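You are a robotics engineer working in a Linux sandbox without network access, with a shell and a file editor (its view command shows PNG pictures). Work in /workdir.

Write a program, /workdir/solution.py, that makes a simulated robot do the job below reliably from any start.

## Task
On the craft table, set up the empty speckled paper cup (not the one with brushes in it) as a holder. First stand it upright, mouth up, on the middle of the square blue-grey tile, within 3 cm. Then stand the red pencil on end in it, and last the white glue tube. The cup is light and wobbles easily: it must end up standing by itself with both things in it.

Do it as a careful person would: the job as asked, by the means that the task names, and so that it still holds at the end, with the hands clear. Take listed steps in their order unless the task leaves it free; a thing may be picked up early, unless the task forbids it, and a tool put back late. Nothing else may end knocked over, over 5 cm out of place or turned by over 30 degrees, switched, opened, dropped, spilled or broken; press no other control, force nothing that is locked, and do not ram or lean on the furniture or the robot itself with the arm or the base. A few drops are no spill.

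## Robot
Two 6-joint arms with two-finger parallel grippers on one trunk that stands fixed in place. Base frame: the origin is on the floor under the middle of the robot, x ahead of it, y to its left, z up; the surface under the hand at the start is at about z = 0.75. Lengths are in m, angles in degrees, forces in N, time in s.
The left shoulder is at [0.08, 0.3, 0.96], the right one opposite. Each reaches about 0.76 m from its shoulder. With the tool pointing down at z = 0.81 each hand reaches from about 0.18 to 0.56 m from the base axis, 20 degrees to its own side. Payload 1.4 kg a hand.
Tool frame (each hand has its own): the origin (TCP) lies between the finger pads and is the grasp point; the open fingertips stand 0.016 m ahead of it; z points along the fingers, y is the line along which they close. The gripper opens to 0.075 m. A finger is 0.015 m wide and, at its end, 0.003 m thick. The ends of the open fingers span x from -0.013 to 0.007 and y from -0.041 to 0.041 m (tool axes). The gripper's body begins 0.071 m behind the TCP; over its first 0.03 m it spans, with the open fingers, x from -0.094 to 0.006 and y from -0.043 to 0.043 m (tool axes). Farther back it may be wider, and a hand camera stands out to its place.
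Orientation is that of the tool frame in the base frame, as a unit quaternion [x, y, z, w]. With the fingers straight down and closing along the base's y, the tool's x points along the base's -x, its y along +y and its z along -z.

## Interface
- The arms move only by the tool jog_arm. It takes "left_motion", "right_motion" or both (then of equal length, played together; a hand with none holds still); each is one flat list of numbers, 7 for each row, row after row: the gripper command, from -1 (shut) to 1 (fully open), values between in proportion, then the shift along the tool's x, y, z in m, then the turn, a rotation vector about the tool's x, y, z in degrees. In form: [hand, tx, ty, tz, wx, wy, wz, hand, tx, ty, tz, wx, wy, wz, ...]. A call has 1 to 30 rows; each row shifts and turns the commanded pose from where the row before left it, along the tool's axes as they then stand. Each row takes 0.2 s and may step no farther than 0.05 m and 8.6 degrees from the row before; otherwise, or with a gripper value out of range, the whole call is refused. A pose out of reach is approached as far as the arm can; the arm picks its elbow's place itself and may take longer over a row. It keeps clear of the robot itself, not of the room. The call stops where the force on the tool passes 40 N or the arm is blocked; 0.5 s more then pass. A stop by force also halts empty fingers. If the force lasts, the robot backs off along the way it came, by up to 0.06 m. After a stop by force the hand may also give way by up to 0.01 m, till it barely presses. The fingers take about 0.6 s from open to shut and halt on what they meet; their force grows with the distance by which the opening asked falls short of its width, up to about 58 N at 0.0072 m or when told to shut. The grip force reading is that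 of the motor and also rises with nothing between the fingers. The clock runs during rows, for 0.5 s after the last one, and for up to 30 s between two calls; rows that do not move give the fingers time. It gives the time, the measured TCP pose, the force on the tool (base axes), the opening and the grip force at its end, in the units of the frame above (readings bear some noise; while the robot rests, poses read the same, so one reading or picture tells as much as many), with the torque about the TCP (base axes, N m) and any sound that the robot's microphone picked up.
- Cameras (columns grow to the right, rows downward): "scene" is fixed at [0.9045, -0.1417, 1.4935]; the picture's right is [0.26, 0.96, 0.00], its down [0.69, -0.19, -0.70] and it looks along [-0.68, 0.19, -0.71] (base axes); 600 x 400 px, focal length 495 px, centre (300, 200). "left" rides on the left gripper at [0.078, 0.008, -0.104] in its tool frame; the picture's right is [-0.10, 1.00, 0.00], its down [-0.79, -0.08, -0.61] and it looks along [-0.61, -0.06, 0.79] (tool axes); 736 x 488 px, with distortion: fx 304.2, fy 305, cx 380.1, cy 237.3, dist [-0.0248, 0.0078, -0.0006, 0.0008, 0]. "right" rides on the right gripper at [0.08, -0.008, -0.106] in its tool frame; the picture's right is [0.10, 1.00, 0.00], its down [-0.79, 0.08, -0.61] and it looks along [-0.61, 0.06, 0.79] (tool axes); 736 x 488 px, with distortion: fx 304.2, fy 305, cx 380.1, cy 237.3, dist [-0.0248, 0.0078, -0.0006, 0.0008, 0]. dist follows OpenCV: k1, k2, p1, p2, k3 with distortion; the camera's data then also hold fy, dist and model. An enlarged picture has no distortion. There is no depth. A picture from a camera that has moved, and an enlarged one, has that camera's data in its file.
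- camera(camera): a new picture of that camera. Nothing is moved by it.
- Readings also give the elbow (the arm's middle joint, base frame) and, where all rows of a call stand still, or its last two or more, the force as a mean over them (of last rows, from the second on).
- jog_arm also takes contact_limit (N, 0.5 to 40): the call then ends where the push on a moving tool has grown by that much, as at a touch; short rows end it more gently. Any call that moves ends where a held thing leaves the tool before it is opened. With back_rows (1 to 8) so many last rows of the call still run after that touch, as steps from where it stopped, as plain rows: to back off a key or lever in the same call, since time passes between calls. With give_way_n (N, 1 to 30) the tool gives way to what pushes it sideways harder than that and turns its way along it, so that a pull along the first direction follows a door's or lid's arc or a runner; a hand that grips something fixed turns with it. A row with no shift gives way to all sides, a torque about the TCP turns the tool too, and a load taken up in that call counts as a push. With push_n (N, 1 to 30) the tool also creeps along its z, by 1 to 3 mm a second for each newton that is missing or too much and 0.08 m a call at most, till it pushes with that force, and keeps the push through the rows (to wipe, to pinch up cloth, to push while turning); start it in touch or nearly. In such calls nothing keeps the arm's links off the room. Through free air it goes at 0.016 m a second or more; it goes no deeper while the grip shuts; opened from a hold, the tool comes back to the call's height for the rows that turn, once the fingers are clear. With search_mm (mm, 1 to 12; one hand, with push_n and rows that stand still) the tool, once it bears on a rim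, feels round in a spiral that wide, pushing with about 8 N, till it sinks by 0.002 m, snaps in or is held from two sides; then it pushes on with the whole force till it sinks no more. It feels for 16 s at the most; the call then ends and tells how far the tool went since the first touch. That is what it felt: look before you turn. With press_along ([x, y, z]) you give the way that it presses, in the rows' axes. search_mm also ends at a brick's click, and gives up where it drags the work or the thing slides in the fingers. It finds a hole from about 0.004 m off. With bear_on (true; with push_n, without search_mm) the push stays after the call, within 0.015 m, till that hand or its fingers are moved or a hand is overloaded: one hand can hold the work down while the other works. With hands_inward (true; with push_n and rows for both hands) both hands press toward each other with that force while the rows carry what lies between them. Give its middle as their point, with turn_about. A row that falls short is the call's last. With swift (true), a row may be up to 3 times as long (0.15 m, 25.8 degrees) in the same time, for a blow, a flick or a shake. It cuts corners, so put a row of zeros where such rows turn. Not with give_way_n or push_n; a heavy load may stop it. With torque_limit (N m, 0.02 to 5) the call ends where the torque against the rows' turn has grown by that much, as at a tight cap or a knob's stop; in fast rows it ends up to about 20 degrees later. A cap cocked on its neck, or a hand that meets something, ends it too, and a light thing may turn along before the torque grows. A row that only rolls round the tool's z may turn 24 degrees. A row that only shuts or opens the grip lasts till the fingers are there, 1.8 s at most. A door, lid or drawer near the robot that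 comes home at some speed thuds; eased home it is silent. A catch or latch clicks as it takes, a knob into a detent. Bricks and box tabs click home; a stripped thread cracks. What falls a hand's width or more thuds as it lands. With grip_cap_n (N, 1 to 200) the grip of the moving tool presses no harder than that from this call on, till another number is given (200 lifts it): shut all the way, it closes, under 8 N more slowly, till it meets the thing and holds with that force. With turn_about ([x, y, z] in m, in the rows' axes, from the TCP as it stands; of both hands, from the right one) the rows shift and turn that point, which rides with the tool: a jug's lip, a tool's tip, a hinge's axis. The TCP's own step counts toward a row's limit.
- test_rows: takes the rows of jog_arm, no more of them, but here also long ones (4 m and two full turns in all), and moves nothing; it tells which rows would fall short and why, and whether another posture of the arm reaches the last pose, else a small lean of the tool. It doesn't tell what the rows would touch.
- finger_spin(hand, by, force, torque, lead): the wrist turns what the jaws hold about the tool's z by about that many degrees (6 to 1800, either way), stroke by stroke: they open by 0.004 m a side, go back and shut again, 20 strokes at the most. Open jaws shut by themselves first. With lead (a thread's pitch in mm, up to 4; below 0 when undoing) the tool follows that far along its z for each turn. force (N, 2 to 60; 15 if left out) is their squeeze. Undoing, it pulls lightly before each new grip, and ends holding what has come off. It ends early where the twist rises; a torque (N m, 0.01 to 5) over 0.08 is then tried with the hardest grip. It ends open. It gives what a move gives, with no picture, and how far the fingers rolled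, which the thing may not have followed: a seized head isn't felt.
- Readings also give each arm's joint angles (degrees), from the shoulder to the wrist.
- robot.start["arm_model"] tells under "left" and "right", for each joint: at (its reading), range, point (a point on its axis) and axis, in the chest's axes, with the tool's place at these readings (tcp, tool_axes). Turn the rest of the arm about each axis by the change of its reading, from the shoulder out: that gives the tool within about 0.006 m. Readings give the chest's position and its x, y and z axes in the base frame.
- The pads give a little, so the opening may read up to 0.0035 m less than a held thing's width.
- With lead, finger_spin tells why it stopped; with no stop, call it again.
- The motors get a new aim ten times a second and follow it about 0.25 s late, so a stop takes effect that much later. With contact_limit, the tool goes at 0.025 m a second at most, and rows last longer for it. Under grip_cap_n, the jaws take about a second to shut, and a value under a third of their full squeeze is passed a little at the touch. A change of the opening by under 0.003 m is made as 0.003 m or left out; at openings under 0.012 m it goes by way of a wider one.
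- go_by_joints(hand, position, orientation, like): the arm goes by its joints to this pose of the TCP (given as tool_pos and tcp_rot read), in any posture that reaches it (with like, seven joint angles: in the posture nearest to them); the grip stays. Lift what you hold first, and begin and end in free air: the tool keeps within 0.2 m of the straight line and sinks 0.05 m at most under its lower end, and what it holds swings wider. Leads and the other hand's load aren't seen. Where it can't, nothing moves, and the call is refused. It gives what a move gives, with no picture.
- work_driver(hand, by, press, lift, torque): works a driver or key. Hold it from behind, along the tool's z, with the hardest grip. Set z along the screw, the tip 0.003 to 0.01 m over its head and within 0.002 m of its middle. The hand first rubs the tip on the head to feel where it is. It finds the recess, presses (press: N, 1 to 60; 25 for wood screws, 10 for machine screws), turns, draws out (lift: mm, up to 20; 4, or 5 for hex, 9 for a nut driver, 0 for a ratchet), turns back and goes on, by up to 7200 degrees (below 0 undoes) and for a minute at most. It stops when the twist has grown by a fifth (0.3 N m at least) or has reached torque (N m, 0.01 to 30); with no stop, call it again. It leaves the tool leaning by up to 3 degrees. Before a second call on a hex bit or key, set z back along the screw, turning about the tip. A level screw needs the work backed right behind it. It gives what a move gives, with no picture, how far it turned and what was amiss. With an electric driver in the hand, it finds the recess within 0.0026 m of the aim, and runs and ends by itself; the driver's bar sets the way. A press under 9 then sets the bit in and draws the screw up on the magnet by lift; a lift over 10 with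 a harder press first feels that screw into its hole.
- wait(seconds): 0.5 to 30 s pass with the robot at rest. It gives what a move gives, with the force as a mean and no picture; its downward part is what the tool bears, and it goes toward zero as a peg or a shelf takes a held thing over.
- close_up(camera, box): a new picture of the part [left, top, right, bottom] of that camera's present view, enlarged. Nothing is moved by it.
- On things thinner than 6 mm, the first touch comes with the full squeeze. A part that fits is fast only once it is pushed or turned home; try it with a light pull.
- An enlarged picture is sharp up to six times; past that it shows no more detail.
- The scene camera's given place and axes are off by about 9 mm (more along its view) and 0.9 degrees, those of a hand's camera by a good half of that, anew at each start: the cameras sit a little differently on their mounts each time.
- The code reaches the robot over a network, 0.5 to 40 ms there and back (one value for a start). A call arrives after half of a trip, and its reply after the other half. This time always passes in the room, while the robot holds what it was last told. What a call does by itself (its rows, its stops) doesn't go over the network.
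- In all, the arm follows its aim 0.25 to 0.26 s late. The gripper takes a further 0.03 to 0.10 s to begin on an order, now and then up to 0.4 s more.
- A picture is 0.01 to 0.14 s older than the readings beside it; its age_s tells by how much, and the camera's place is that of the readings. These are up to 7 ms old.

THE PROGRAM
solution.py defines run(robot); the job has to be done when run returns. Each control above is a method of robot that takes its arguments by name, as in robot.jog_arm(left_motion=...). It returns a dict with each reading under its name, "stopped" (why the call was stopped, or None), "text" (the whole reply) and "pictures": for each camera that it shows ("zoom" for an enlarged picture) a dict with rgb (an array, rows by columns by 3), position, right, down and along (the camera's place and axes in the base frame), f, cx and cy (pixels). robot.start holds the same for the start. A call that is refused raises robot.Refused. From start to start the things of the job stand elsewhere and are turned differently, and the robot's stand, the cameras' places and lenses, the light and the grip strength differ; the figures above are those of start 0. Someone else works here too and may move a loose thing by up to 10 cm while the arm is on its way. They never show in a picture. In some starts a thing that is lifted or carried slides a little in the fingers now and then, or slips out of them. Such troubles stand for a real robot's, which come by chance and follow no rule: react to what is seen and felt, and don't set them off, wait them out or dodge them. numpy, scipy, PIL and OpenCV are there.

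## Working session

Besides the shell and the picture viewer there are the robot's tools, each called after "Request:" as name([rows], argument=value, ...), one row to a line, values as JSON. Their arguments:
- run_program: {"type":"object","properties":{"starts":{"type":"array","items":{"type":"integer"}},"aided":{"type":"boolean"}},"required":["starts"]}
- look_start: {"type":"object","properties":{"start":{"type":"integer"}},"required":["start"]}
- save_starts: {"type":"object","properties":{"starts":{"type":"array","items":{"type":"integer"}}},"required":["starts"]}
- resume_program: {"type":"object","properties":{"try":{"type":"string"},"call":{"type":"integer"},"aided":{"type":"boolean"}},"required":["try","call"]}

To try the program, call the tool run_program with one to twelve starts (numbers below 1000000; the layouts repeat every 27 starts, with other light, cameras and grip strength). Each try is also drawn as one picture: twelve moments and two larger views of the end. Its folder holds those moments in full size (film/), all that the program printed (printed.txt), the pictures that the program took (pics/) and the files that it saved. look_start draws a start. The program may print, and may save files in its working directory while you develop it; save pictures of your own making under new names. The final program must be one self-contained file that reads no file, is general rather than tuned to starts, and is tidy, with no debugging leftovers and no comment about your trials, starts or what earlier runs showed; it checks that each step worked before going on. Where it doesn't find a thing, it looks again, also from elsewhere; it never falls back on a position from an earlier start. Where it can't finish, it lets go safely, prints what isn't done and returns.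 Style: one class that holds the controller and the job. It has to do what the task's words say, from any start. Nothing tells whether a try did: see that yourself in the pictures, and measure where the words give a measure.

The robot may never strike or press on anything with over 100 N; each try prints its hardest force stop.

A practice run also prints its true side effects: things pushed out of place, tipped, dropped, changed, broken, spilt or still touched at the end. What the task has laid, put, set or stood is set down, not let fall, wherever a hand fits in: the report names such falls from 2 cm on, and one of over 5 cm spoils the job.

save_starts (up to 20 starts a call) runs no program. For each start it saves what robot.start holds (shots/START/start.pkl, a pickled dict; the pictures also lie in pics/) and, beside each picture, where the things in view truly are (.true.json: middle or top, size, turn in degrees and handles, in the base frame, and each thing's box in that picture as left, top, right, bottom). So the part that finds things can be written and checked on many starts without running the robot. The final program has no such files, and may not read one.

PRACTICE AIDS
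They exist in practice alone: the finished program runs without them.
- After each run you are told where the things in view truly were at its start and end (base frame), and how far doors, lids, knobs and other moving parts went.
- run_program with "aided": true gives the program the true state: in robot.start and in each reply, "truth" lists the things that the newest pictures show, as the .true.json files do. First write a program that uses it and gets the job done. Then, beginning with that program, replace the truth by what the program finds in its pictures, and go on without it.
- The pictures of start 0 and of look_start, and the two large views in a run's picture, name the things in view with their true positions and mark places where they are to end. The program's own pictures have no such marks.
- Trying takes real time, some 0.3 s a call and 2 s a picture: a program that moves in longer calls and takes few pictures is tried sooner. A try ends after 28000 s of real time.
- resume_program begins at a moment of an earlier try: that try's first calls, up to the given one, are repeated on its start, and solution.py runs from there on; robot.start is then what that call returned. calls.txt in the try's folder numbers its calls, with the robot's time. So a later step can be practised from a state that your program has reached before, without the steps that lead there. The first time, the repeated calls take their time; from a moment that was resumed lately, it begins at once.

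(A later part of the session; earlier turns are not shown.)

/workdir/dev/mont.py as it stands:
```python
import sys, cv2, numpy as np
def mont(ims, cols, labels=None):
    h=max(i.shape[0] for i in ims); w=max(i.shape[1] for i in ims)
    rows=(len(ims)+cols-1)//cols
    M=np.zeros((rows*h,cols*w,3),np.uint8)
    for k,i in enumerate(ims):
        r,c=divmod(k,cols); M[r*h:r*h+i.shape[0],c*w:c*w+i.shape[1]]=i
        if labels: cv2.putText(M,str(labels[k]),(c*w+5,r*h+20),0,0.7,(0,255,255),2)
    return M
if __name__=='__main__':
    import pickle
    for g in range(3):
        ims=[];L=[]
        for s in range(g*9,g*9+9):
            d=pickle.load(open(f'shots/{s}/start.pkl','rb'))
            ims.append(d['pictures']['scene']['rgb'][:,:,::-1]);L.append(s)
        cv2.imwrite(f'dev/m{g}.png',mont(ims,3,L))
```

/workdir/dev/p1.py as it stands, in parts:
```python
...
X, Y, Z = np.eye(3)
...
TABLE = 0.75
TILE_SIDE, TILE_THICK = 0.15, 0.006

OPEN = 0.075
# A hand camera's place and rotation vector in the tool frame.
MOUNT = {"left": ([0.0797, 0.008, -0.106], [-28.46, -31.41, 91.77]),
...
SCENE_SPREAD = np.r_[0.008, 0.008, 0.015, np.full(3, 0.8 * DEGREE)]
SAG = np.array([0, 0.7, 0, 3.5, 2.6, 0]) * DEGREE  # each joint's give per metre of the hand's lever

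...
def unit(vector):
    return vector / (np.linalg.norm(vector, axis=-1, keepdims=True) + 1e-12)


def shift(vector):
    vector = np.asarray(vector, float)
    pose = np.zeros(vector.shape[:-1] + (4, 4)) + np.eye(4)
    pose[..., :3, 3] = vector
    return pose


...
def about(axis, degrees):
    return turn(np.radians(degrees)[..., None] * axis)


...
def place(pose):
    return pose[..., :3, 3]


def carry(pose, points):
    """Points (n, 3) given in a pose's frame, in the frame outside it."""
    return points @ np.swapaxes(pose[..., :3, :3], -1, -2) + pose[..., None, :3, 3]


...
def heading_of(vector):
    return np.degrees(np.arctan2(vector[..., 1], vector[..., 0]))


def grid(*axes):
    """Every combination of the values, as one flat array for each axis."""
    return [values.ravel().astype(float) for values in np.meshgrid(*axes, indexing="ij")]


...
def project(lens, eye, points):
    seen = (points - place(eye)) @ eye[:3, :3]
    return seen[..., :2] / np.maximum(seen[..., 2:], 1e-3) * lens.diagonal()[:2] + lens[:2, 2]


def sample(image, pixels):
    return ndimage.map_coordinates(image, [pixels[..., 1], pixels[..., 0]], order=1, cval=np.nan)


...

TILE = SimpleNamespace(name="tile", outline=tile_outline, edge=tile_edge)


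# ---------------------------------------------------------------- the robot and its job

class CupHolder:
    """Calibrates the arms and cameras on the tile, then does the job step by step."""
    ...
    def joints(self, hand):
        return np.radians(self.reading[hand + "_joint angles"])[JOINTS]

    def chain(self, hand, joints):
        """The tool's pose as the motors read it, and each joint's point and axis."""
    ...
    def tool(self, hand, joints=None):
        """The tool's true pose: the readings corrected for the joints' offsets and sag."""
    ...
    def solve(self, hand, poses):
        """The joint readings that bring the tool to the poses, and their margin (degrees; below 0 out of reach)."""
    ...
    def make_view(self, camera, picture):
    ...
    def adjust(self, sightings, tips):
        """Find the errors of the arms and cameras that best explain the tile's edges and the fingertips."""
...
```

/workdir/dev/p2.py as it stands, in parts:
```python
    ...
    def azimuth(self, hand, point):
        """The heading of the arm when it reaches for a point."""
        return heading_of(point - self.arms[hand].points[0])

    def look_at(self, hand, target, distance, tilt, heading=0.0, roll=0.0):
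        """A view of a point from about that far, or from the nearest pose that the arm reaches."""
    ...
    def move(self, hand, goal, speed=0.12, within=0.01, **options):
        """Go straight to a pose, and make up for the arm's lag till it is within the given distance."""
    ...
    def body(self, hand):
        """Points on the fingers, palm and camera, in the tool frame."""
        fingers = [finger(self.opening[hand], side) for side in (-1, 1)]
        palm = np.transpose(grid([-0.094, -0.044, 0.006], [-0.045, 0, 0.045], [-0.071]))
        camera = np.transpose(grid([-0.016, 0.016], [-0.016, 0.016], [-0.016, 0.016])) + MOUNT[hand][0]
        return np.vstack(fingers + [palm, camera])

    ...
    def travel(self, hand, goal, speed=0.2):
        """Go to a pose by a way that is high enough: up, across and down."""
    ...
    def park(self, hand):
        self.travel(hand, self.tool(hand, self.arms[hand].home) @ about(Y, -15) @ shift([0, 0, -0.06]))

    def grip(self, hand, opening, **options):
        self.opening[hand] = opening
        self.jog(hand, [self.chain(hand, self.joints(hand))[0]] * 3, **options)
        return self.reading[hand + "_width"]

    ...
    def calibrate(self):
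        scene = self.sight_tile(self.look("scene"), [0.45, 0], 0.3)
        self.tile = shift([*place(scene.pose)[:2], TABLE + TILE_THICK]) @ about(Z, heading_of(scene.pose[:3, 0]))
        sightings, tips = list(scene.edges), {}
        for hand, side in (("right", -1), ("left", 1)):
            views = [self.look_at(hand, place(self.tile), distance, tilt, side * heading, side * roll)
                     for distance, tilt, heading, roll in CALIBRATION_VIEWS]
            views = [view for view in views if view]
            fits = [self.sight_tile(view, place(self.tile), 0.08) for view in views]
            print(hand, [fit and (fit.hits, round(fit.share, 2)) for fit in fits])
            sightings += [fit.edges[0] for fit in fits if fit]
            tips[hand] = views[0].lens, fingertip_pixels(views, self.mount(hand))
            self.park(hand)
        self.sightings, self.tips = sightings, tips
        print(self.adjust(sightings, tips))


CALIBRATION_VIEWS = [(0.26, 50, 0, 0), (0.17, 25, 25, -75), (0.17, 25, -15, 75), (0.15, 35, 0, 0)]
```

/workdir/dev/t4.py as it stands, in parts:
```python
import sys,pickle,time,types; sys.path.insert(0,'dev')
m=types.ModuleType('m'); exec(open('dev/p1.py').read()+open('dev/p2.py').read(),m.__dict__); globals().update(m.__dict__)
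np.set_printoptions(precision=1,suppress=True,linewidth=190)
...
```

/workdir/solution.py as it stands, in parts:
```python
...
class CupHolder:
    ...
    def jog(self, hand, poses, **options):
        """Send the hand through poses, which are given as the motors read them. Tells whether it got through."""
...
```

View /workdir/dev/m0.png

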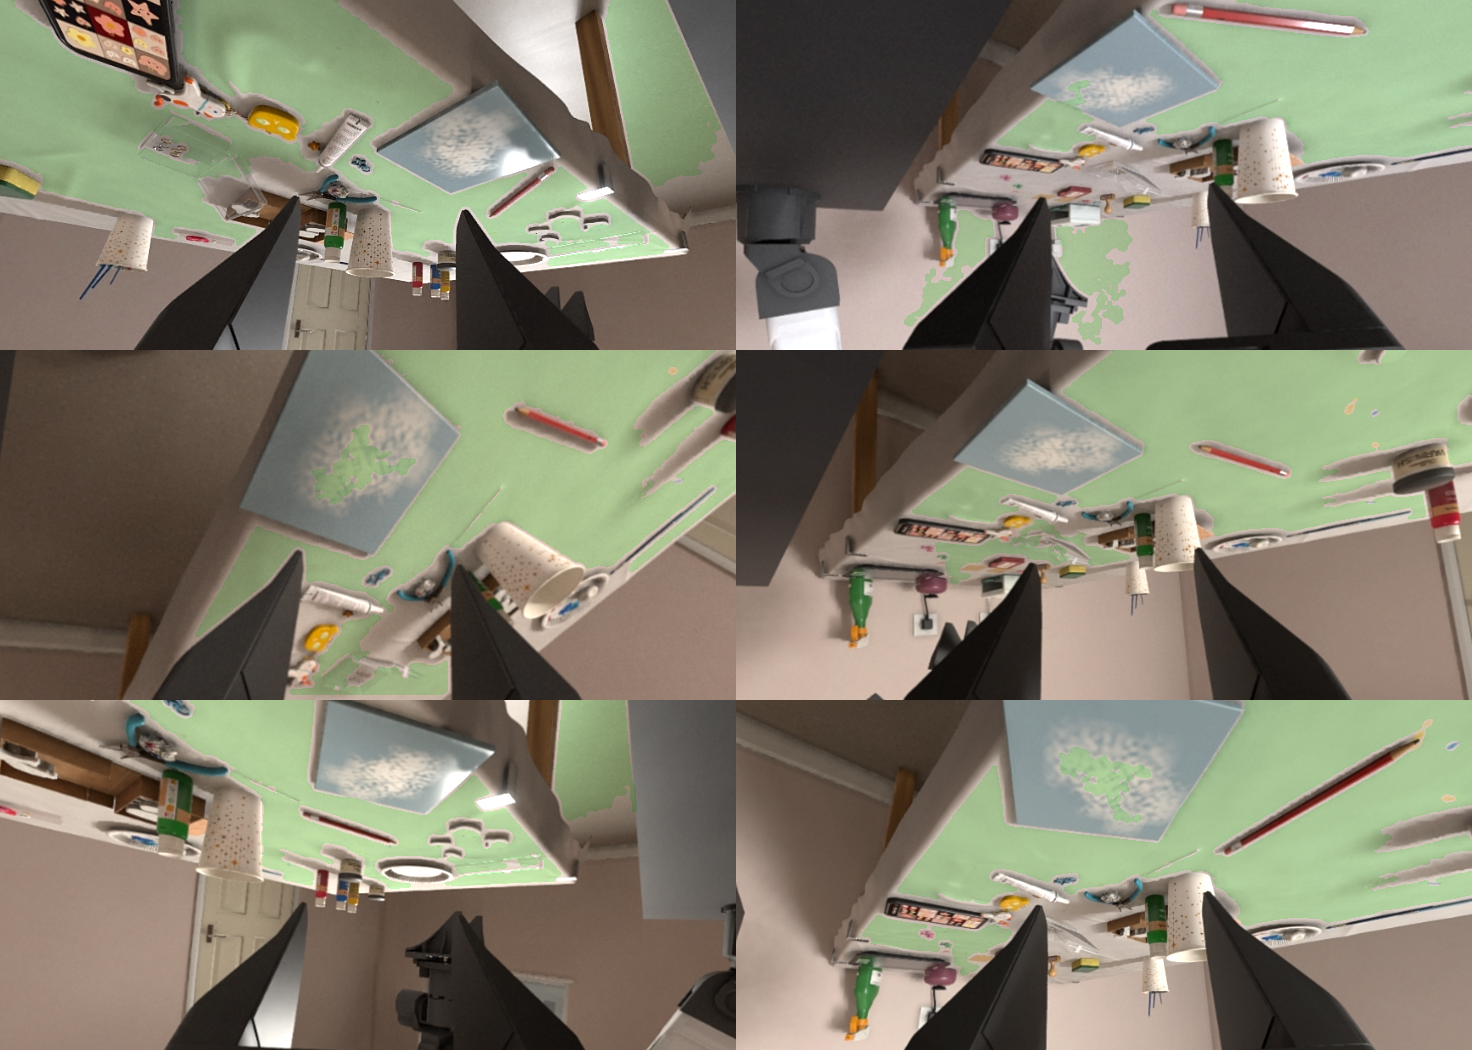

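```bash
cd /workdir; python3 - <<'EOF'
s=open('dev/p1.py').read()
s=s.replace('''TILE_SIDE, TILE_THICK = 0.15, 0.006
''','''TILE_SIDE, TILE_THICK = 0.15, 0.006
CUP_HEIGHT, CUP_FLOOR = 0.113, 0.009
PAD = np.array([0.001, 0, 0.011])  # where a thin thing lies between the fingertips
''')
s=s.replace('''TILE = SimpleNamespace(name="tile", outline=tile_outline, edge=tile_edge)
''','''def plain_cloth(view):
    """Where a view shows nothing but bare, smooth table cloth."""
    seen = view.hidden == 0
    bright = seen & (view.light > np.percentile(view.light[seen], 60))
    red, blue = (cv2.GaussianBlur(image - np.median(image[bright]), (0, 0), 1.5) for image in (view.red, view.blue))
    slope = np.hypot(*np.gradient(cv2.GaussianBlur(view.light, (0, 0), 1.0)))
    plain = seen & (np.hypot(red, blue / 1.5) < 0.05) & (slope < 0.022) & (view.light > np.median(view.light[bright]) - 0.7)
    plain = cv2.morphologyEx(plain.astype(np.uint8), cv2.MORPH_OPEN, cv2.getStructuringElement(cv2.MORPH_ELLIPSE, (5, 5)))
    _, labels, stats, _ = cv2.connectedComponentsWithStats(plain, connectivity=4)
    return plain * (stats[labels, cv2.CC_STAT_AREA] > 2500).astype(np.float32)


# ---------------------------------------------------------------- the things

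def skin(thing, rings=12, around=12):
    """Points on a thing's surface. Its frame has the origin at its foot and z along its axis."""
    z, angle = grid(np.linspace(0, thing.length, rings), np.arange(around) * 2 * np.pi / around)
    return np.c_[radius(thing, z, 1) * np.cos(angle), radius(thing, z, 2) * np.sin(angle), z]


def radius(thing, z, column=2):
    return np.interp(z, thing.shape[:, 0], thing.shape[:, column])


def lying(thing, x, y, heading):
    """The pose of a thing that lies on the table with its middle at x, y and its top toward the heading."""
    middle = np.stack(np.broadcast_arrays(x, y, TABLE + thing.rest[0]), -1)
    return shift(middle) @ about(Z, heading) @ about(Y, 90 + thing.rest[1]) @ shift(-Z * thing.length / 2)


def hold(height, lean, twist=0.0, flip=0.0):
    """The tool's pose in a thing's frame when it grips it at that height, the fingers leaning toward its foot."""
    return shift(Z * np.asarray(height)[..., None]) @ about(Z, twist) @ about(Y, 90.0 + lean) @ about(Z, flip) @ shift(-PAD)


def cup_gap(cup, points):
    """How far points are from the cup's wall."""
    own = (points - place(cup)) @ cup[:3, :3]
    height = np.clip(own[..., 2], 0, CUP_HEIGHT)
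    return np.hypot(np.hypot(own[..., 0], own[..., 1]) - radius(CUP, height), own[..., 2] - height)


# shape: rows of height and the two half-widths; rest: the height of its middle and its slope when it lies.
TILE = SimpleNamespace(name="tile", outline=tile_outline, edge=tile_edge)
CUP = SimpleNamespace(name="paper cup", length=CUP_HEIGHT, shape=np.array([[0, 29, 29], [113, 40, 40]]) / 1000,
                      rest=(0.035, -6.0))
PENCIL = SimpleNamespace(name="pencil", length=0.172, shape=np.array([[0, 4, 4], [172, 4, 4]]) / 1000,
                         rest=(0.0036, 0.0), opening=0.03, squeeze=20, heights=(0.135, 0.145), middles=(0.05, 0.086, 0.122))
TUBE = SimpleNamespace(name="glue tube", length=0.112, rest=(0.006, 4.0), opening=0.044, squeeze=10,
                       shape=np.array([[0, 4, 4], [22, 5, 5], [26, 8.5, 8.5], [112, 1, 12]]) / 1000,
                       heights=(0.096,), middles=(0.06, 0.07))
''')
open('dev/p1.py','w').write(s)
s=open('dev/p2.py').read()
s=s.replace('''

CALIBRATION_VIEWS = [(0.26, 50, 0, 0), (0.17, 25, 25, -75), (0.17, 25, -15, 75), (0.15, 35, 0, 0)]
''','')
s=s.replace("            print(hand, [fit and (fit.hits, round(fit.share, 2)) for fit in fits])\n","")
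s=s.replace("print(self.adjust(sightings, tips))","self.fit = self.adjust(sightings, tips)")
open('dev/p2.py','w').write(s)
s=open('dev/p1.py').read()
s=s.replace('''SAG = np''','''# The views of the tile that an arm is calibrated on: distance, tilt, heading, roll.
CALIBRATION_VIEWS = [(0.25, 25, 0, 0), (0.17, 15, 15, -80), (0.17, 15, -15, 80), (0.19, 45, 0, 0)]
SAG = np''')
open('dev/p1.py','w').write(s)
EOF
cat > dev/p3.py <<'EOF'

    # ------------------------------------------------------------ planning

    def crowding(self, views, points, known=()):
        """How much each point may be inside something: no view shows bare cloth, or a known thing, behind it."""
        free = np.zeros(points.shape[:-1])
        for view in views:
            plain = plain_cloth(view)
            for outline in known:
                hull = cv2.convexHull(project(view.lens, view.eye, outline).clip(-999, 1999).astype(np.int32))
                cv2.fillConvexPoly(plain, hull, 1)
                cv2.polylines(plain, [hull], True, 1, 9)
            free = np.fmax(free, sample(cv2.GaussianBlur(plain, (0, 0), 2.5), project(view.lens, view.eye, points)))
        return (1 - free) * np.interp(points[..., 2] - TABLE, [0.015, 0.03, 0.1, 0.12], [1, 0.3, 0.15, 0])

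    def hand_cost(self, hand, poses, views, known):
        """How badly the hand fits at each pose among the things on the table."""
        points = carry(poses, self.body(hand))
        cost = self.crowding(views, points, known).sum(-1)
        if self.cup is not None:
            cost += 400 * np.maximum(0.025 - cup_gap(self.cup, points).min(-1), 0)
        return cost

    def reach_cost(self, hand, poses, rise):
        """Nothing for poses that the arm reaches with ease, there and that much higher; much for those it cannot."""
        margin = self.solve(hand, np.stack([poses, shift(Z * rise) @ poses]))[1].min(0)
        return np.interp(margin, [0, 2, 12], [1000, 3, 0])

    def on_table(self, hand, poses):
        """The poses, raised or lowered till the fingertips just touch the table."""
        return shift(Z * (TABLE - carry(poses, self.body(hand))[..., 2].min(-1, keepdims=True))) @ poses

    def grasp_costs(self, hand, poses, holds, views, known):
        grasps = self.on_table(hand, poses[..., None, :, :] @ holds)
        return grasps, self.hand_cost(hand, grasps, views, known) + self.reach_cost(hand, grasps, 0.06)

    def plan_pick(self, hand, thing, pose, views):
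        """The grasp to take a lying thing with and, if it cannot be stood up from that, where to lay it down again."""
        known = [carry(pose, skin(thing))]
        if thing is PENCIL:
            ends = np.array([pose, pose @ shift(Z * thing.length) @ about(X, 180)])
        else:
            ends = pose[None]
        height, lean, twist = grid(thing.heights, [12, 4, -4, -10], [0, -8, 8, -16, 16])
        standing, awkward = hold(height, lean, twist), (12 - lean) / 10 + np.abs(twist) / 10
        grasps, cost = self.grasp_costs(hand, ends, standing, views, known)
        end, best = np.unravel_index((cost + awkward).argmin(), cost.shape)
        direct = SimpleNamespace(cost=cost[end, best] + awkward[best], pose=ends[end], grasp=grasps[end, best], spot=None)
        if direct.cost < 5:
            return direct

        height, lean, side, flip = grid(thing.middles, [-30, -15, 0, 15, 30], [0, -12, 12], [0, 180])
        moving = hold(height, lean, side, flip)
        grasps, cost = self.grasp_costs(hand, pose, moving, views, known)
        cost += np.abs(lean) / 30 + np.abs(side) / 8 + np.abs(height - np.mean(thing.middles)) * 20
        usable = cost.argsort()[:8]
        middle = carry(pose, Z[None] * thing.length / 2)[0]
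        dx, dy, heading = grid(np.arange(-0.16, 0.161, 0.02), np.arange(-0.16, 0.161, 0.02), np.arange(0, 360, 15))
        spots = lying(thing, middle[0] + dx, middle[1] + dy, heading)
        along, across = grid(np.linspace(-0.008, thing.length + 0.008, 14), [-0.018, 0, 0.018])
        room = self.crowding(views, carry(spots, np.c_[0 * along, across, along]), known).sum(-1) + 8 * np.hypot(dx, dy)
        standing = standing[(twist == 0) & (awkward < 1)]
        room += self.hand_cost(hand, self.on_table(hand, spots @ standing[0]), views, known)
        shortlist = room.argsort()[:900]
        room = room[shortlist] + self.grasp_costs(hand, spots[shortlist], standing, [], [])[1].min(-1) * 0 + \
            self.reach_cost(hand, self.on_table(hand, spots[shortlist] @ standing[0]), 0.08)
        shortlist, room = shortlist[room.argsort()[:150]], np.sort(room)[:150]
        total = room[:, None] + cost[usable] + self.grasp_costs(hand, spots[shortlist], moving[usable], views, known)[1]
        spot, best = np.unravel_index(total.argmin(), total.shape)
        detour = SimpleNamespace(cost=total.min(), pose=pose, grasp=grasps[usable[best]], spot=spots[shortlist[spot]])
        return direct if direct.cost < detour.cost + 3 else detour
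EOF
cat > dev/x2.py <<'EOF'

import pickle
np.set_printoptions(precision=1,suppress=True,linewidth=190)
LOG=[]
def run(robot):
    J=CupHolder(robot); J.cup=None; T={t['name']:t for t in robot.start['truth']}
    cam=robot.camera
    def look(c,tag=''):
        r=cam(camera=c); t={t['name']:t for t in r['truth']}; T.update(t)
        LOG.append((tag,c,{k:v for k,v in J.reading.items() if k not in('truth','pictures')},r['pictures'][c],t))
        return J.make_view(c,r['pictures'][c])
    J.look=look
    def say(tag,*names):
        print(tag,*[(n,T[n].get('centre'),T[n].get('yaw'),T[n].get('tilt'),T[n].get('foot_top_z')) for n in names],J.reading['left_width'],J.reading['right_width'])
    try:
        J.calibrate(); off=(place(J.tile)-T['work tile']['top'])*[1,1,0]; print('cal',round(J.fit,2),off*1e3)
        h='left'; c=np.array(T['paper cup']['centre'])*[1,1,0]+off+Z*TABLE
        J.look_at(h,c+Z*.08,0.14,25)
        head=J.azimuth(h,c); SL=-6
        G=about(Z,head)@shift([0,0.038,CUP_HEIGHT-0.005])@about(X,SL)@about(Y,130.)
        J.opening[h]=0.032
        J.travel(h,shift(c+Z*.045)@G); look(h,'cuppre'); J.move(h,shift(c)@G,speed=.06,within=.002); look(h,'cupat'); say('at','paper cup')
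        J.grip(h,0,grip_cap_n=12); look(h,'cupshut'); say('shut','paper cup')
        H=np.linalg.inv(shift(c))@J.tool(h)
        J.move(h,shift(c+Z*.025)@H,speed=.05); look(h,'cuplift'); say('lift','paper cup')
        t=place(J.tile); H=about(Z,(J.azimuth(h,t)-head)*.7)@H
        J.move(h,shift(t+Z*.019)@H,speed=.08,within=.003); look(h,'cupover'); look('right','cupover'); look('scene','cupover'); say('over','paper cup')
        J.move(h,shift(t-Z*.001)@H,speed=.03,within=.002); look(h); say('down','paper cup')
        J.grip(h,0.03); look(h); say('open','paper cup')
        J.move(h,shift(t+Z*.06)@H,speed=.08); J.look_at(h,t+Z*.08,0.14,20); say('left','paper cup')
        J.cup=shift(np.array(T['paper cup']['centre'])*[1,1,0]+off+Z*.756)
        for h,thing in (('left',PENCIL),('right',TUBE)):
            n=thing.name
            for k in range(3):
                J.opening[h]=OPEN
                if n not in T: J.look_at(h,np.array([.45,.2 if h=='left' else -.15,.75]),0.22,15)
                c=np.array(T[n]['centre'])+off
                views=[J.look_at(h,c,0.2,15,0,-50),J.look_at(h,c,0.17,5,0,30)]
                c=np.array(T[n]['centre'])+off; say('seen',n)
                pose=lying(thing,c[0],c[1],T[n]['yaw']+(0 if thing is PENCIL else -90))
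                J.opening[h]=thing.opening
                plan=J.plan_pick(h,thing,pose,[v for v in views if v])
                G=np.linalg.inv(plan.pose)@plan.grasp
                print('plan',round(plan.cost,1),place(G)*1e3,G[:3,2]*100,plan.spot is not None and (carry(plan.spot,Z[None]*thing.length/2)*1e3,heading_of(plan.spot[:3,2])))
                J.travel(h,shift(Z*.04)@plan.grasp); look(h,'pre'); J.move(h,shift(Z*.012)@plan.grasp,speed=.06,within=.002)
                J.move(h,shift(-Z*.003)@plan.grasp,speed=.03); print('z',(J.tool(h)-plan.grasp)[:3,3]*1e3,J.reading[h+'_ft_force']); look(h,'at')
                J.grip(h,0,grip_cap_n=thing.squeeze); look(h,'shut'); say('shut',n)
                G=np.linalg.inv(plan.pose)@J.tool(h)
                J.move(h,shift(Z*.03)@plan.grasp,speed=.05); look(h,'lift'); say('lift',n)
                if plan.spot is None: break
                J.move(h,shift(Z*.03)@plan.spot@G,speed=.08,within=.003); look(h,'over'); say('over',n)
                J.move(h,shift(-Z*.002)@plan.spot@G,speed=.04); J.grip(h,thing.opening); J.move(h,shift(Z*.05)@plan.spot@G)
            foot,lean=(0.0,16.) if thing is PENCIL else (-0.008,16.)
            toward,spin=grid(J.azimuth(h,place(J.cup))+np.arange(-30,31,10),np.arange(0,360,10))
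            P=J.cup@about(Z,toward)@shift([foot,0,CUP_FLOOR+.001])@about(Y,lean)@about(Z,spin)
            if thing is TUBE: P=shift(-0.005*unit(PD*[1,1,0]))@P
            gap=cup_gap(J.cup,carry(P@G,J.body(h))).min(-1)
            cost=J.reach_cost(h,P@G,0.125)+400*np.maximum(.012-gap,0)+np.abs((P@G)[:,2,1])*5+np.abs(toward-toward.mean())/30
            b=cost.argmin(); P=P[b]; PD=P[:3,2]; print('ins',cost[b].round(1),toward[b].round(),spin[b],gap[b].round(4),np.degrees(J.solve(h,P@G)[0]))
            o='right' if h=='left' else 'left'
            J.look_at(o,place(J.cup)+Z*.13,0.12,45)
            J.travel(h,shift(Z*.125-P[:3,0]*.0)@P@G,speed=.12); look(h,'hover'); look(o,'hover'); look('scene','hover'); say('hover',n,'paper cup')
            J.move(h,shift(Z*.02)@P@G,speed=.06,within=.002); J.move(h,P@G,speed=.03,within=.002); look(h,'in'); look(o,'in'); say('in',n,'paper cup')
            print('want',(carry(P,Z[None]*thing.length/2)[0]-off)*1e3)
            J.grip(h,J.reading[h+'_width']+0.012); look(h,'rel'); look(o,'rel'); say('rel',n,'paper cup')
            J.move(h,J.tool(h)@shift(-Z*.07),speed=.06); look(h,'back'); look(o,'back'); say('back',n,'paper cup')
            J.move(h,shift(Z*.06)@J.tool(h)); J.opening[h]=OPEN; J.park(h); J.park(o)
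    except RuntimeError as e: print('ERR',e)
    pickle.dump((LOG,J.errors,J.tile,off),open('log.pkl','wb'))
EOF
cat dev/p[0-9].py dev/x2.py > solution.py
```

```text
(no output)
```

Request:
run_program(starts=[1,3], aided=true)

```text
start 1: the program ran to its end; ended at 292 s after 162 calls; force stops 0; side effects: cup tipped; bead case tipped; jump ring tipped; jump ring tipped; bead case was pushed out of place; bead case lid was changed; picture: runs/008_start1/film.png
truly, at the start (base frame, m): paper cup middle [0.602, 0.018, 0.806], turned -90.0 degrees; work tile top [0.42, 0.0, 0.756], turned -90.0 degrees; pencil middle [0.391, 0.195, 0.754], turned -174.0 degrees; glue tube middle [0.441, -0.147, 0.756], turned -86.0 degrees; mobile phone middle [0.377, -0.349, 0.755], turned -83.0 degrees; clay cat charm middle [0.46, -0.29, 0.757], turned -90.0 degrees; unpainted heart middle [0.434, 0.3, 0.754], turned -80.0 degrees; unpainted bear middle [0.371, 0.26, 0.754], turned -75.0 degrees; unpainted bear middle [0.351, 0.33, 0.754], turned -110.0 degrees; yellow swivel ring middle [0.455, -0.267, 0.752], turned to -0.0 degrees (shut -100.0, open 100.0); phone side button middle [0.412, -0.384, 0.755], slid to -0.0 (shut 0.0, open 0.001); unpainted heart middle [0.449, 0.366, 0.754], turned -125.0 degrees; bear key charm middle [0.446, -0.217, 0.754], turned -90.0 degrees; acrylic clay roller middle [0.41, 0.443, 0.762], turned -87.0 degrees; clay star bead middle [0.462, -0.166, 0.754], turned -91.0 degrees; case snap tab middle [0.57, -0.202, 0.817], turned to -0.0 degrees (shut 0.0, open 25.0)
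truly, at the end (base frame, m): paper cup middle [0.519, 0.019, 0.787], turned 178.0 degrees; work tile top [0.42, 0.0, 0.756], turned -90.0 degrees; pencil middle [0.515, -0.026, 0.759], turned 84.0 degrees; glue tube middle [0.496, -0.202, 0.756], turned -15.0 degrees; unpainted bear middle [0.351, 0.33, 0.754], turned -110.0 degrees; unpainted bear middle [0.371, 0.26, 0.754], turned -75.0 degrees; mobile phone middle [0.377, -0.349, 0.755], turned -83.0 degrees; unpainted heart middle [0.434, 0.3, 0.754], turned -80.0 degrees; clay cat charm middle [0.46, -0.29, 0.757], turned -90.0 degrees; yellow swivel ring middle [0.455, -0.267, 0.752], turned to -0.0 degrees (shut -100.0, open 100.0); phone side button middle [0.412, -0.384, 0.755], slid to -0.0 (shut 0.0, open 0.001); unpainted heart middle [0.449, 0.366, 0.754], turned -125.0 degrees; bear key charm middle [0.446, -0.217, 0.754], turned -90.0 degrees; acrylic clay roller middle [0.41, 0.443, 0.762], turned -87.0 degrees; clay star bead middle [0.462, -0.166, 0.754], turned -91.0 degrees; case snap tab middle [0.372, -0.118, 0.773], turned to -0.0 degrees (shut 0.0, open 25.0)
truly, parts that move: yellow swivel ring turns from -100 (shut) to 100 (open) degrees: -0 at the start, -0 to -0 on the way, -0 at the end; phone side button slides from 0 (shut) to 1 (open) mm: -0 at the start, -0 to -0 on the way, -0 at the end; case snap tab turns from 0 (shut) to 25 (open) degrees: -0 at the start, -0 to -0 on the way, -0 at the end; blue clasp gate turns from 0 (shut) to 28 (open) degrees: -0 at the start, -0 to -0 on the way, -0 at the end; blue swivel ring turns from 0 (shut) to 360 (open) degrees: -0 at the start, -0 to -0 on the way, -0 at the end; case lid turns from 0 (shut) to 136 (open) degrees: 136.2 at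 the start, 65.5 to 136.2 on the way, 114.8 at the end; box flap turns from 178 (shut) to 0 (open) degrees: -0 at the start, -0 to -0 on the way, -0 at the end; pliers handle turns from 0 (shut) to 34 (open) degrees: -0 at the start, -0 to -0 on the way, -0 at the end
749
seen ('pencil', [0.391, 0.195, 0.754], -174.0, 0, [0.75, 0.759]) 0.0749 0.0749
plan 3.1 [-16.    2.9 148.3] [ 94.  -27.  -20.8] False
z [ 0.3 -1.   3.7] [-2.7, 1.1, 4.8]
shut ('pencil', [0.391, 0.195, 0.754], -172.0, 56, [0.748, 0.759]) 0.0066 0.0749
lift ('pencil', [0.391, 0.193, 0.783], -172.0, 56, [0.778, 0.789]) 0.0066 0.0749
ins 0.0 -39.0 20.0 0.0311 [ 39.7  19.7 119.8 -19.6  93.6   2.4]
hover ('pencil', [0.439, -0.015, 0.97], 145.0, 85, [0.886, 1.054]) ('paper cup', [0.43, -0.005, 0.812], -93.0, 0, [0.756, 0.869]) 0.0066 0.0749
in ('pencil', [0.441, -0.015, 0.845], 146.0, 85, [0.761, 0.929]) ('paper cup', [0.43, -0.005, 0.812], -93.0, 0, [0.756, 0.869]) 0.0066 0.0749
want [446.4 -15.9 848.7]
rel ('pencil', [0.45, -0.018, 0.842], 150.0, 82, [0.761, 0.924]) ('paper cup', [0.43, -0.005, 0.812], -93.0, 0, [0.756, 0.869]) 0.0187 0.0749
back ('pencil', [0.45, -0.018, 0.842], 150.0, 82, [0.761, 0.924]) ('paper cup', [0.43, -0.005, 0.812], -93.0, 0, [0.756, 0.869]) 0.0187 0.0749
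seen ('glue tube', [0.441, -0.147, 0.756], -86.0, 86, [0.743, 0.769]) 0.0745 0.0749
plan 13.3 [-11.8   0.   61.8] [ 96.6  -0.  -25.9] (array([[ 503.3, -206. ,  756. ]]), np.float64(-90.00000000000001))
z [ 0.3 -0.1  1.3] [0.3, 0.0, 2.9]
shut ('glue tube', [0.442, -0.149, 0.756], -83.0, 86, [0.742, 0.769]) 0.0745 0.0191
lift ('glue tube', [0.441, -0.148, 0.785], -84.0, 86, [0.771, 0.798]) 0.0745 0.0191
over ('glue tube', [0.506, -0.206, 0.788], 2.0, 85, [0.773, 0.802]) 0.0745 0.0191
seen ('glue tube', [0.505, -0.208, 0.756], 4.0, 86, [0.742, 0.769]) 0.0745 0.0749
plan 1.5 [-13.   -0.   99.1] [ 97.8  -0.  -20.8] False
z [ 0.6 -0.5  1.9] [-2.6, -0.4, 7.0]
shut ('glue tube', [0.502, -0.203, 0.756], 4.0, 86, [0.743, 0.769]) 0.0745 0.0012
lift ('glue tube', [0.496, -0.202, 0.756], -15.0, 86, [0.742, 0.769]) 0.0745 0.0004
ins 1.4 39.0 10.0 0.0093 [ 34.2  23.8 126.3 -28.5  74.5  -1.3]
hover ('glue tube', [0.496, -0.202, 0.756], -15.0, 86, [0.742, 0.769]) ('paper cup', [0.43, -0.005, 0.812], -93.0, 0, [0.756, 0.869]) 0.0745 0.0004
in ('glue tube', [0.496, -0.202, 0.756], -15.0, 86, [0.742, 0.769]) ('paper cup', [0.427, -0.005, 0.805], -91.0, 3, [0.746, 0.864]) 0.0745 0.0004
want [429.9   6.8 819.8]
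rel ('glue tube', [0.496, -0.202, 0.756], -15.0, 86, [0.742, 0.769]) ('paper cup', [0.423, 0.001, 0.811], -92.0, 11, [0.744, 0.877]) 0.0745 0.0129
back ('glue tube', [0.496, -0.202, 0.756], -15.0, 86, [0.742, 0.769]) ('paper cup', [0.519, 0.019, 0.787], 178.0, 83, [0.722, 0.852]) 0.0745 0.0125

start 3: the program ran to its end; ended at 295 s after 158 calls; force stops 0; side effects: none; picture: runs/008_start3/film.png
truly, at the start (base frame, m): paper cup middle [0.602, 0.018, 0.806], turned -90.0 degrees; work tile top [0.351, -0.002, 0.756], turned 3.0 degrees; pencil middle [0.543, 0.159, 0.754], turned -159.0 degrees; glue tube middle [0.441, -0.147, 0.756], turned -86.0 degrees; mobile phone middle [0.377, -0.349, 0.755], turned -83.0 degrees; unpainted heart middle [0.434, 0.3, 0.754], turned -80.0 degrees; clay cat charm middle [0.46, -0.29, 0.757], turned -90.0 degrees; unpainted bear middle [0.371, 0.26, 0.754], turned -75.0 degrees; unpainted bear middle [0.351, 0.33, 0.754], turned -110.0 degrees; yellow swivel ring middle [0.455, -0.267, 0.752], turned to -0.0 degrees (shut -100.0, open 100.0); unpainted heart middle [0.449, 0.366, 0.754], turned -125.0 degrees; bear key charm middle [0.446, -0.217, 0.754], turned -90.0 degrees; acrylic clay roller middle [0.41, 0.443, 0.762], turned -87.0 degrees; clay star bead middle [0.462, -0.166, 0.754], turned -91.0 degrees; case snap tab middle [0.57, -0.202, 0.817], turned to -0.0 degrees (shut 0.0, open 25.0); findings case middle [0.566, -0.289, 0.758], turned -15.0 degrees
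truly, at the end (base frame, m): paper cup middle [0.356, -0.004, 0.812], turned -92.0 degrees; work tile top [0.351, -0.002, 0.756], turned 3.0 degrees; pencil middle [0.544, 0.157, 0.754], turned -160.0 degrees; glue tube middle [0.487, -0.01, 0.756], turned -7.0 degrees; unpainted bear middle [0.371, 0.26, 0.754], turned -75.0 degrees; unpainted bear middle [0.351, 0.33, 0.754], turned -110.0 degrees; mobile phone middle [0.377, -0.349, 0.755], turned -83.0 degrees; unpainted heart middle [0.434, 0.3, 0.754], turned -80.0 degrees; clay cat charm middle [0.46, -0.29, 0.757], turned -90.0 degrees; yellow swivel ring middle [0.455, -0.267, 0.752], turned to -0.0 degrees (shut -100.0, open 100.0); unpainted heart middle [0.449, 0.366, 0.754], turned -125.0 degrees; bear key charm middle [0.446, -0.217, 0.754], turned -90.0 degrees; acrylic clay roller middle [0.41, 0.443, 0.762], turned -87.0 degrees; clay star bead middle [0.462, -0.166, 0.754], turned -91.0 degrees; case snap tab middle [0.57, -0.202, 0.817], turned to -0.0 degrees (shut 0.0, open 25.0); case lid middle [0.583, -0.226, 0.786], turned to 136.2 degrees (shut 0.0, open 136.0)
truly, parts that move: yellow swivel ring turns from -100 (shut) to 100 (open) degrees: -0 at the start, -0 to -0 on the way, -0 at the end; case snap tab turns from 0 (shut) to 25 (open) degrees: -0 at the start, -0 to -0 on the way, -0 at the end; blue clasp gate turns from 0 (shut) to 28 (open) degrees: -0 at the start, -0 to -0 on the way, -0 at the end; blue swivel ring turns from 0 (shut) to 360 (open) degrees: -0 at the start, -0 to -0 on the way, -0 at the end; pliers handle turns from 0 (shut) to 34 (open) degrees: -0 at the start, -0 to -0 on the way, -0 at the end; case lid turns from 0 (shut) to 136 (open) degrees: 136.2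 at the start, 136.2 to 136.2 on the way, 136.2 at the end; box flap turns from 178 (shut) to 0 (open) degrees: -0 at the start, -0 to -0 on the way, -0 at the end; pink clasp gate turns from 0 (shut) to 28 (open) degrees: -0 at the start, -0 to -0 on the way, -0 at the end
.005, 0.812], -95.0, 0, [0.756, 0.869]) 0.0304 0.075
seen ('pencil', [0.543, 0.159, 0.754], -159.0, 0, [0.75, 0.758]) 0.0748 0.075
plan 6.7 [-17.5   3.  134.1] [ 94.7 -27.1  17.4] False
z [ 3.4 -0.5  6.1] [-2.7, 0.5, 0.7]
shut ('pencil', [0.544, 0.157, 0.754], -160.0, 18, [0.749, 0.759]) 0.0 0.075
lift ('pencil', [0.544, 0.157, 0.754], -160.0, 18, [0.749, 0.759]) 0.0 0.075
ins 0.1 -45.0 20.0 0.0263 [ 46.5  23.7 147.7 -73.5  92.8  -1.9]
hover ('pencil', [0.544, 0.157, 0.754], -160.0, 18, [0.749, 0.759]) ('paper cup', [0.357, -0.005, 0.812], -95.0, 0, [0.756, 0.869]) 0.0 0.075
in ('pencil', [0.544, 0.157, 0.754], -160.0, 18, [0.749, 0.759]) ('paper cup', [0.357, -0.005, 0.812], -95.0, 0, [0.756, 0.869]) 0.0 0.075
want [373.7 -21.8 848.7]
rel ('pencil', [0.544, 0.157, 0.754], -160.0, 18, [0.749, 0.759]) ('paper cup', [0.357, -0.005, 0.812], -95.0, 0, [0.756, 0.869]) 0.0121 0.075
back ('pencil', [0.544, 0.157, 0.754], -160.0, 18, [0.749, 0.759]) ('paper cup', [0.357, -0.005, 0.812], -95.0, 0, [0.756, 0.869]) 0.0121 0.075
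seen ('glue tube', [0.441, -0.147, 0.756], -86.0, 86, [0.743, 0.769]) 0.075 0.075
plan 10.1 [-16.1  -2.3  68.6] [97.8 20.8  0. ] (array([[488.5,  -8.2, 756. ]]), np.float64(-90.00000000000001))
z [ 0.5 -0.6  2.6] [1.5, 0.7, 5.9]
shut ('glue tube', [0.442, -0.145, 0.756], -89.0, 86, [0.742, 0.769]) 0.075 0.0198
lift ('glue tube', [0.441, -0.148, 0.784], -89.0, 87, [0.771, 0.797]) 0.075 0.0198
over ('glue tube', [0.485, -0.011, 0.785], -2.0, 86, [0.771, 0.798]) 0.075 0.0198
seen ('glue tube', [0.484, -0.01, 0.756], -2.0, 86, [0.742, 0.769]) 0.075 0.0748
plan 3.4 [-13.    0.   99.1] [ 97.8  -0.  -20.8] False
z [-2.6 -0.7  3.7] [-2.3, -0.7, 4.6]
shut ('glue tube', [0.488, -0.009, 0.756], 0.0, 86, [0.742, 0.77]) 0.075 0.0227
lift ('glue tube', [0.487, -0.01, 0.756], -7.0, 86, [0.743, 0.769]) 0.075 0.0
ins 1.9 44.0 0.0 0.0072 [ 46.   13.1 142.9 -38.   90.1  -2.1]
hover ('glue tube', [0.487, -0.01, 0.756], -7.0, 86, [0.743, 0.769]) ('paper cup', [0.357, -0.005, 0.812], -95.0, 0, [0.756, 0.869]) 0.075 0.0
in ('glue tube', [0.487, -0.01, 0.756], -7.0, 86, [0.743, 0.769]) ('paper cup', [0.357, -0.005, 0.812], -95.0, 0, [0.756, 0.869]) 0.075 0.0
want [358.8   3.7 819.8]
rel ('glue tube', [0.487, -0.01, 0.756], -7.0, 86, [0.743, 0.769]) ('paper cup', [0.357, -0.005, 0.812], -95.0, 0, [0.756, 0.869]) 0.075 0.0121
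back ('glue tube', [0.487, -0.01, 0.756], -7.0, 86, [0.743, 0.769]) ('paper cup', [0.356, -0.004, 0.812], -92.0, 0, [0.756, 0.869]) 0.075 0.0121
```

```bash
cd /workdir; head -9 runs/008_start1/printed.txt; head -9 runs/008_start3/printed.txt; cat > dev/sh.py <<'EOF'
import sys,pickle,cv2,numpy as np
sys.path.insert(0,'/workdir/dev')
from mont import mont
L=pickle.load(open(f'runs/{sys.argv[1]}/log.pkl','rb'))[0]
if len(sys.argv)==2: print(' '.join(f'{i}:{l[0]}/{l[1][0]}' for i,l in enumerate(L)))
else:
    ims=[cv2.resize(np.clip(L[int(i)][3]['rgb'][:360,60:700,::-1]*1.25,0,255).astype(np.uint8),None,fx=.8,fy=.8,interpolation=cv2.INTER_AREA) for i in sys.argv[2:]]
    cv2.imwrite('dev/m0.png',mont(ims,3,[f'{i} {L[int(i)][0]}' for i in sys.argv[2:]]))
EOF
python3 dev/sh.py 008_start1
```

```text
cal 0.35 [2.3 1.  0. ]
at ('paper cup', [0.602, 0.018, 0.806], -90.0, 0, [0.75, 0.863]) 0.032 0.0749
shut ('paper cup', [0.602, 0.02, 0.807], -90.0, 1, [0.75, 0.864]) 0.0059 0.0749
lift ('paper cup', [0.602, 0.02, 0.832], -90.0, 1, [0.774, 0.889]) 0.0059 0.0749
over ('paper cup', [0.424, 0.003, 0.831], -97.0, 3, [0.772, 0.89]) 0.0055 0.0749
down ('paper cup', [0.425, 0.001, 0.814], -97.0, 3, [0.754, 0.873]) 0.0055 0.0749
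open ('paper cup', [0.427, -0.002, 0.812], -97.0, 0, [0.756, 0.869]) 0.0296 0.0749
left ('paper cup', [0.428, -0.001, 0.812], -95.0, 0, [0.756, 0.869]) 0.0296 0.0749
seen ('pencil', [0.391, 0.195, 0.754], -174.0, 0, [0.75, 0.759]) 0.0749 0.0749
cal 0.41 [ 7.5 -1.2  0. ]
at ('paper cup', [0.602, 0.018, 0.806], -90.0, 0, [0.75, 0.863]) 0.0315 0.075
shut ('paper cup', [0.605, 0.013, 0.808], -83.0, 2, [0.75, 0.866]) 0.0066 0.075
lift ('paper cup', [0.604, 0.013, 0.832], -83.0, 2, [0.774, 0.891]) 0.0066 0.075
over ('paper cup', [0.355, -0.001, 0.83], -96.0, 2, [0.772, 0.888]) 0.0064 0.075
down ('paper cup', [0.357, -0.003, 0.813], -96.0, 2, [0.755, 0.871]) 0.0064 0.075
open ('paper cup', [0.356, -0.005, 0.812], -96.0, 0, [0.756, 0.869]) 0.0304 0.075
left ('paper cup', [0.357, -0.005, 0.812], -95.0, 0, [0.756, 0.869]) 0.0304 0.075
seen ('pencil', [0.543, 0.159, 0.754], -159.0, 0, [0.75, 0.758]) 0.0748 0.075
0:/s 1:/r 2:/r 3:/r 4:/r 5:/l 6:/l 7:/l 8:/l 9:/l 10:cuppre/l 11:cupat/l 12:cupshut/l 13:cuplift/l 14:cupover/l 15:cupover/r 16:cupover/s 17:/l 18:/l 19:/l 20:/l 21:/l 22:pre/l 23:at/l 24:shut/l 25:lift/l 26:/r 27:hover/l 28:hover/r 29:hover/s 30:in/l 31:in/r 32:rel/l 33:rel/r 34:back/l 35:back/r 36:/r 37:/r 38:pre/r 39:at/r 40:shut/r 41:lift/r 42:over/r 43:/r 44:/r 45:pre/r 46:at/r 47:shut/r 48:lift/r 49:/l 50:hover/r 51:hover/l 52:hover/s 53:in/r 54:in/l 55:rel/r 56:rel/l 57:back/r 58:back/l
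```

View /workdir/runs/008_start1/film.png

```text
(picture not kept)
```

```bash
cd /workdir; python3 - <<'EOF'
s=open('dev/p1.py').read()
a=s.index('TUBE = Simple'); b=s.index('# ---------------------------------------------------------------- the robot')
s=s[:a]+'''TUBE = SimpleNamespace(name="glue tube", length=0.112, rest=(0.006, -4.0), opening=0.026, squeeze=12,
                       shape=np.array([[0, 1, 12], [86, 8.5, 8.5], [90, 5, 5], [112, 4, 4]]) / 1000,
                       heights=(0.1,), middles=(0.06, 0.07))


'''+s[b:]
open('dev/p1.py','w').write(s)
s=open('dev/x2.py').read()
s=s.replace("(0 if thing is PENCIL else -90)","(0 if thing is PENCIL else 90)")
s=s.replace("J.move(h,shift(-Z*.003)@plan.grasp,speed=.03); print('z',(J.tool(h)-plan.grasp)[:3,3]*1e3,J.reading[h+'_ft_force']); look(h,'at')",
"""J.move(h,plan.grasp,speed=.03); print('z',(J.tool(h)-plan.grasp)[:3,3]*1e3,J.reading[h+'_ft_force'])
                for kk in range(2):
                    J.jog(h,[J.chain(h,J.joints(h))[0]]*5,push_n=2,press_along=(-J.tool(h)[2,:3]).tolist()); print('push',(J.tool(h)-plan.grasp)[:3,3]*1e3,J.reading[h+'_ft_force'],J.reading['stopped'],J.reading['text'][:J.reading['text'].find('t: ')][:200])
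                look(h,'at')""")
s=s.replace("look(h,'shut'); say('shut',n)","look(h,'shut'); say('shut',n); print('z',(J.tool(h)-plan.grasp)[:3,3]*1e3,J.reading[h+'_ft_force'],J.reading[h+'_gripper_force'])")
s=s.replace("                if plan.spot is None: break","                if J.reading[h+'_width']<.002: raise RuntimeError('lost')\n                if plan.spot is None: break")
s=s.replace("def say(tag,*names):\n        print(tag,*[(n,T[n].get('centre'),T[n].get('yaw'),T[n].get('tilt'),T[n].get('foot_top_z')) for n in names],J.reading['left_width'],J.reading['right_width'])",
"def say(tag,*names):\n        print(tag,*[f\"{n[:3]} {(np.array(T[n]['centre'])*1e3).round().astype(int)} y{T[n]['yaw']:.0f} t{T[n]['tilt']}\" for n in names],J.reading[h+'_width'])")
s=s.replace("    pickle.dump(","    pickle.dump(").replace("import pickle\n","import pickle,builtins\nOUT=open('out.txt','w')\ndef print(*a): builtins.print(*a,file=OUT,flush=True)\n")
open('dev/x2.py','w').write(s)
EOF
cat dev/p[0-9].py dev/x2.py > solution.py
```

```text
(no output)
```

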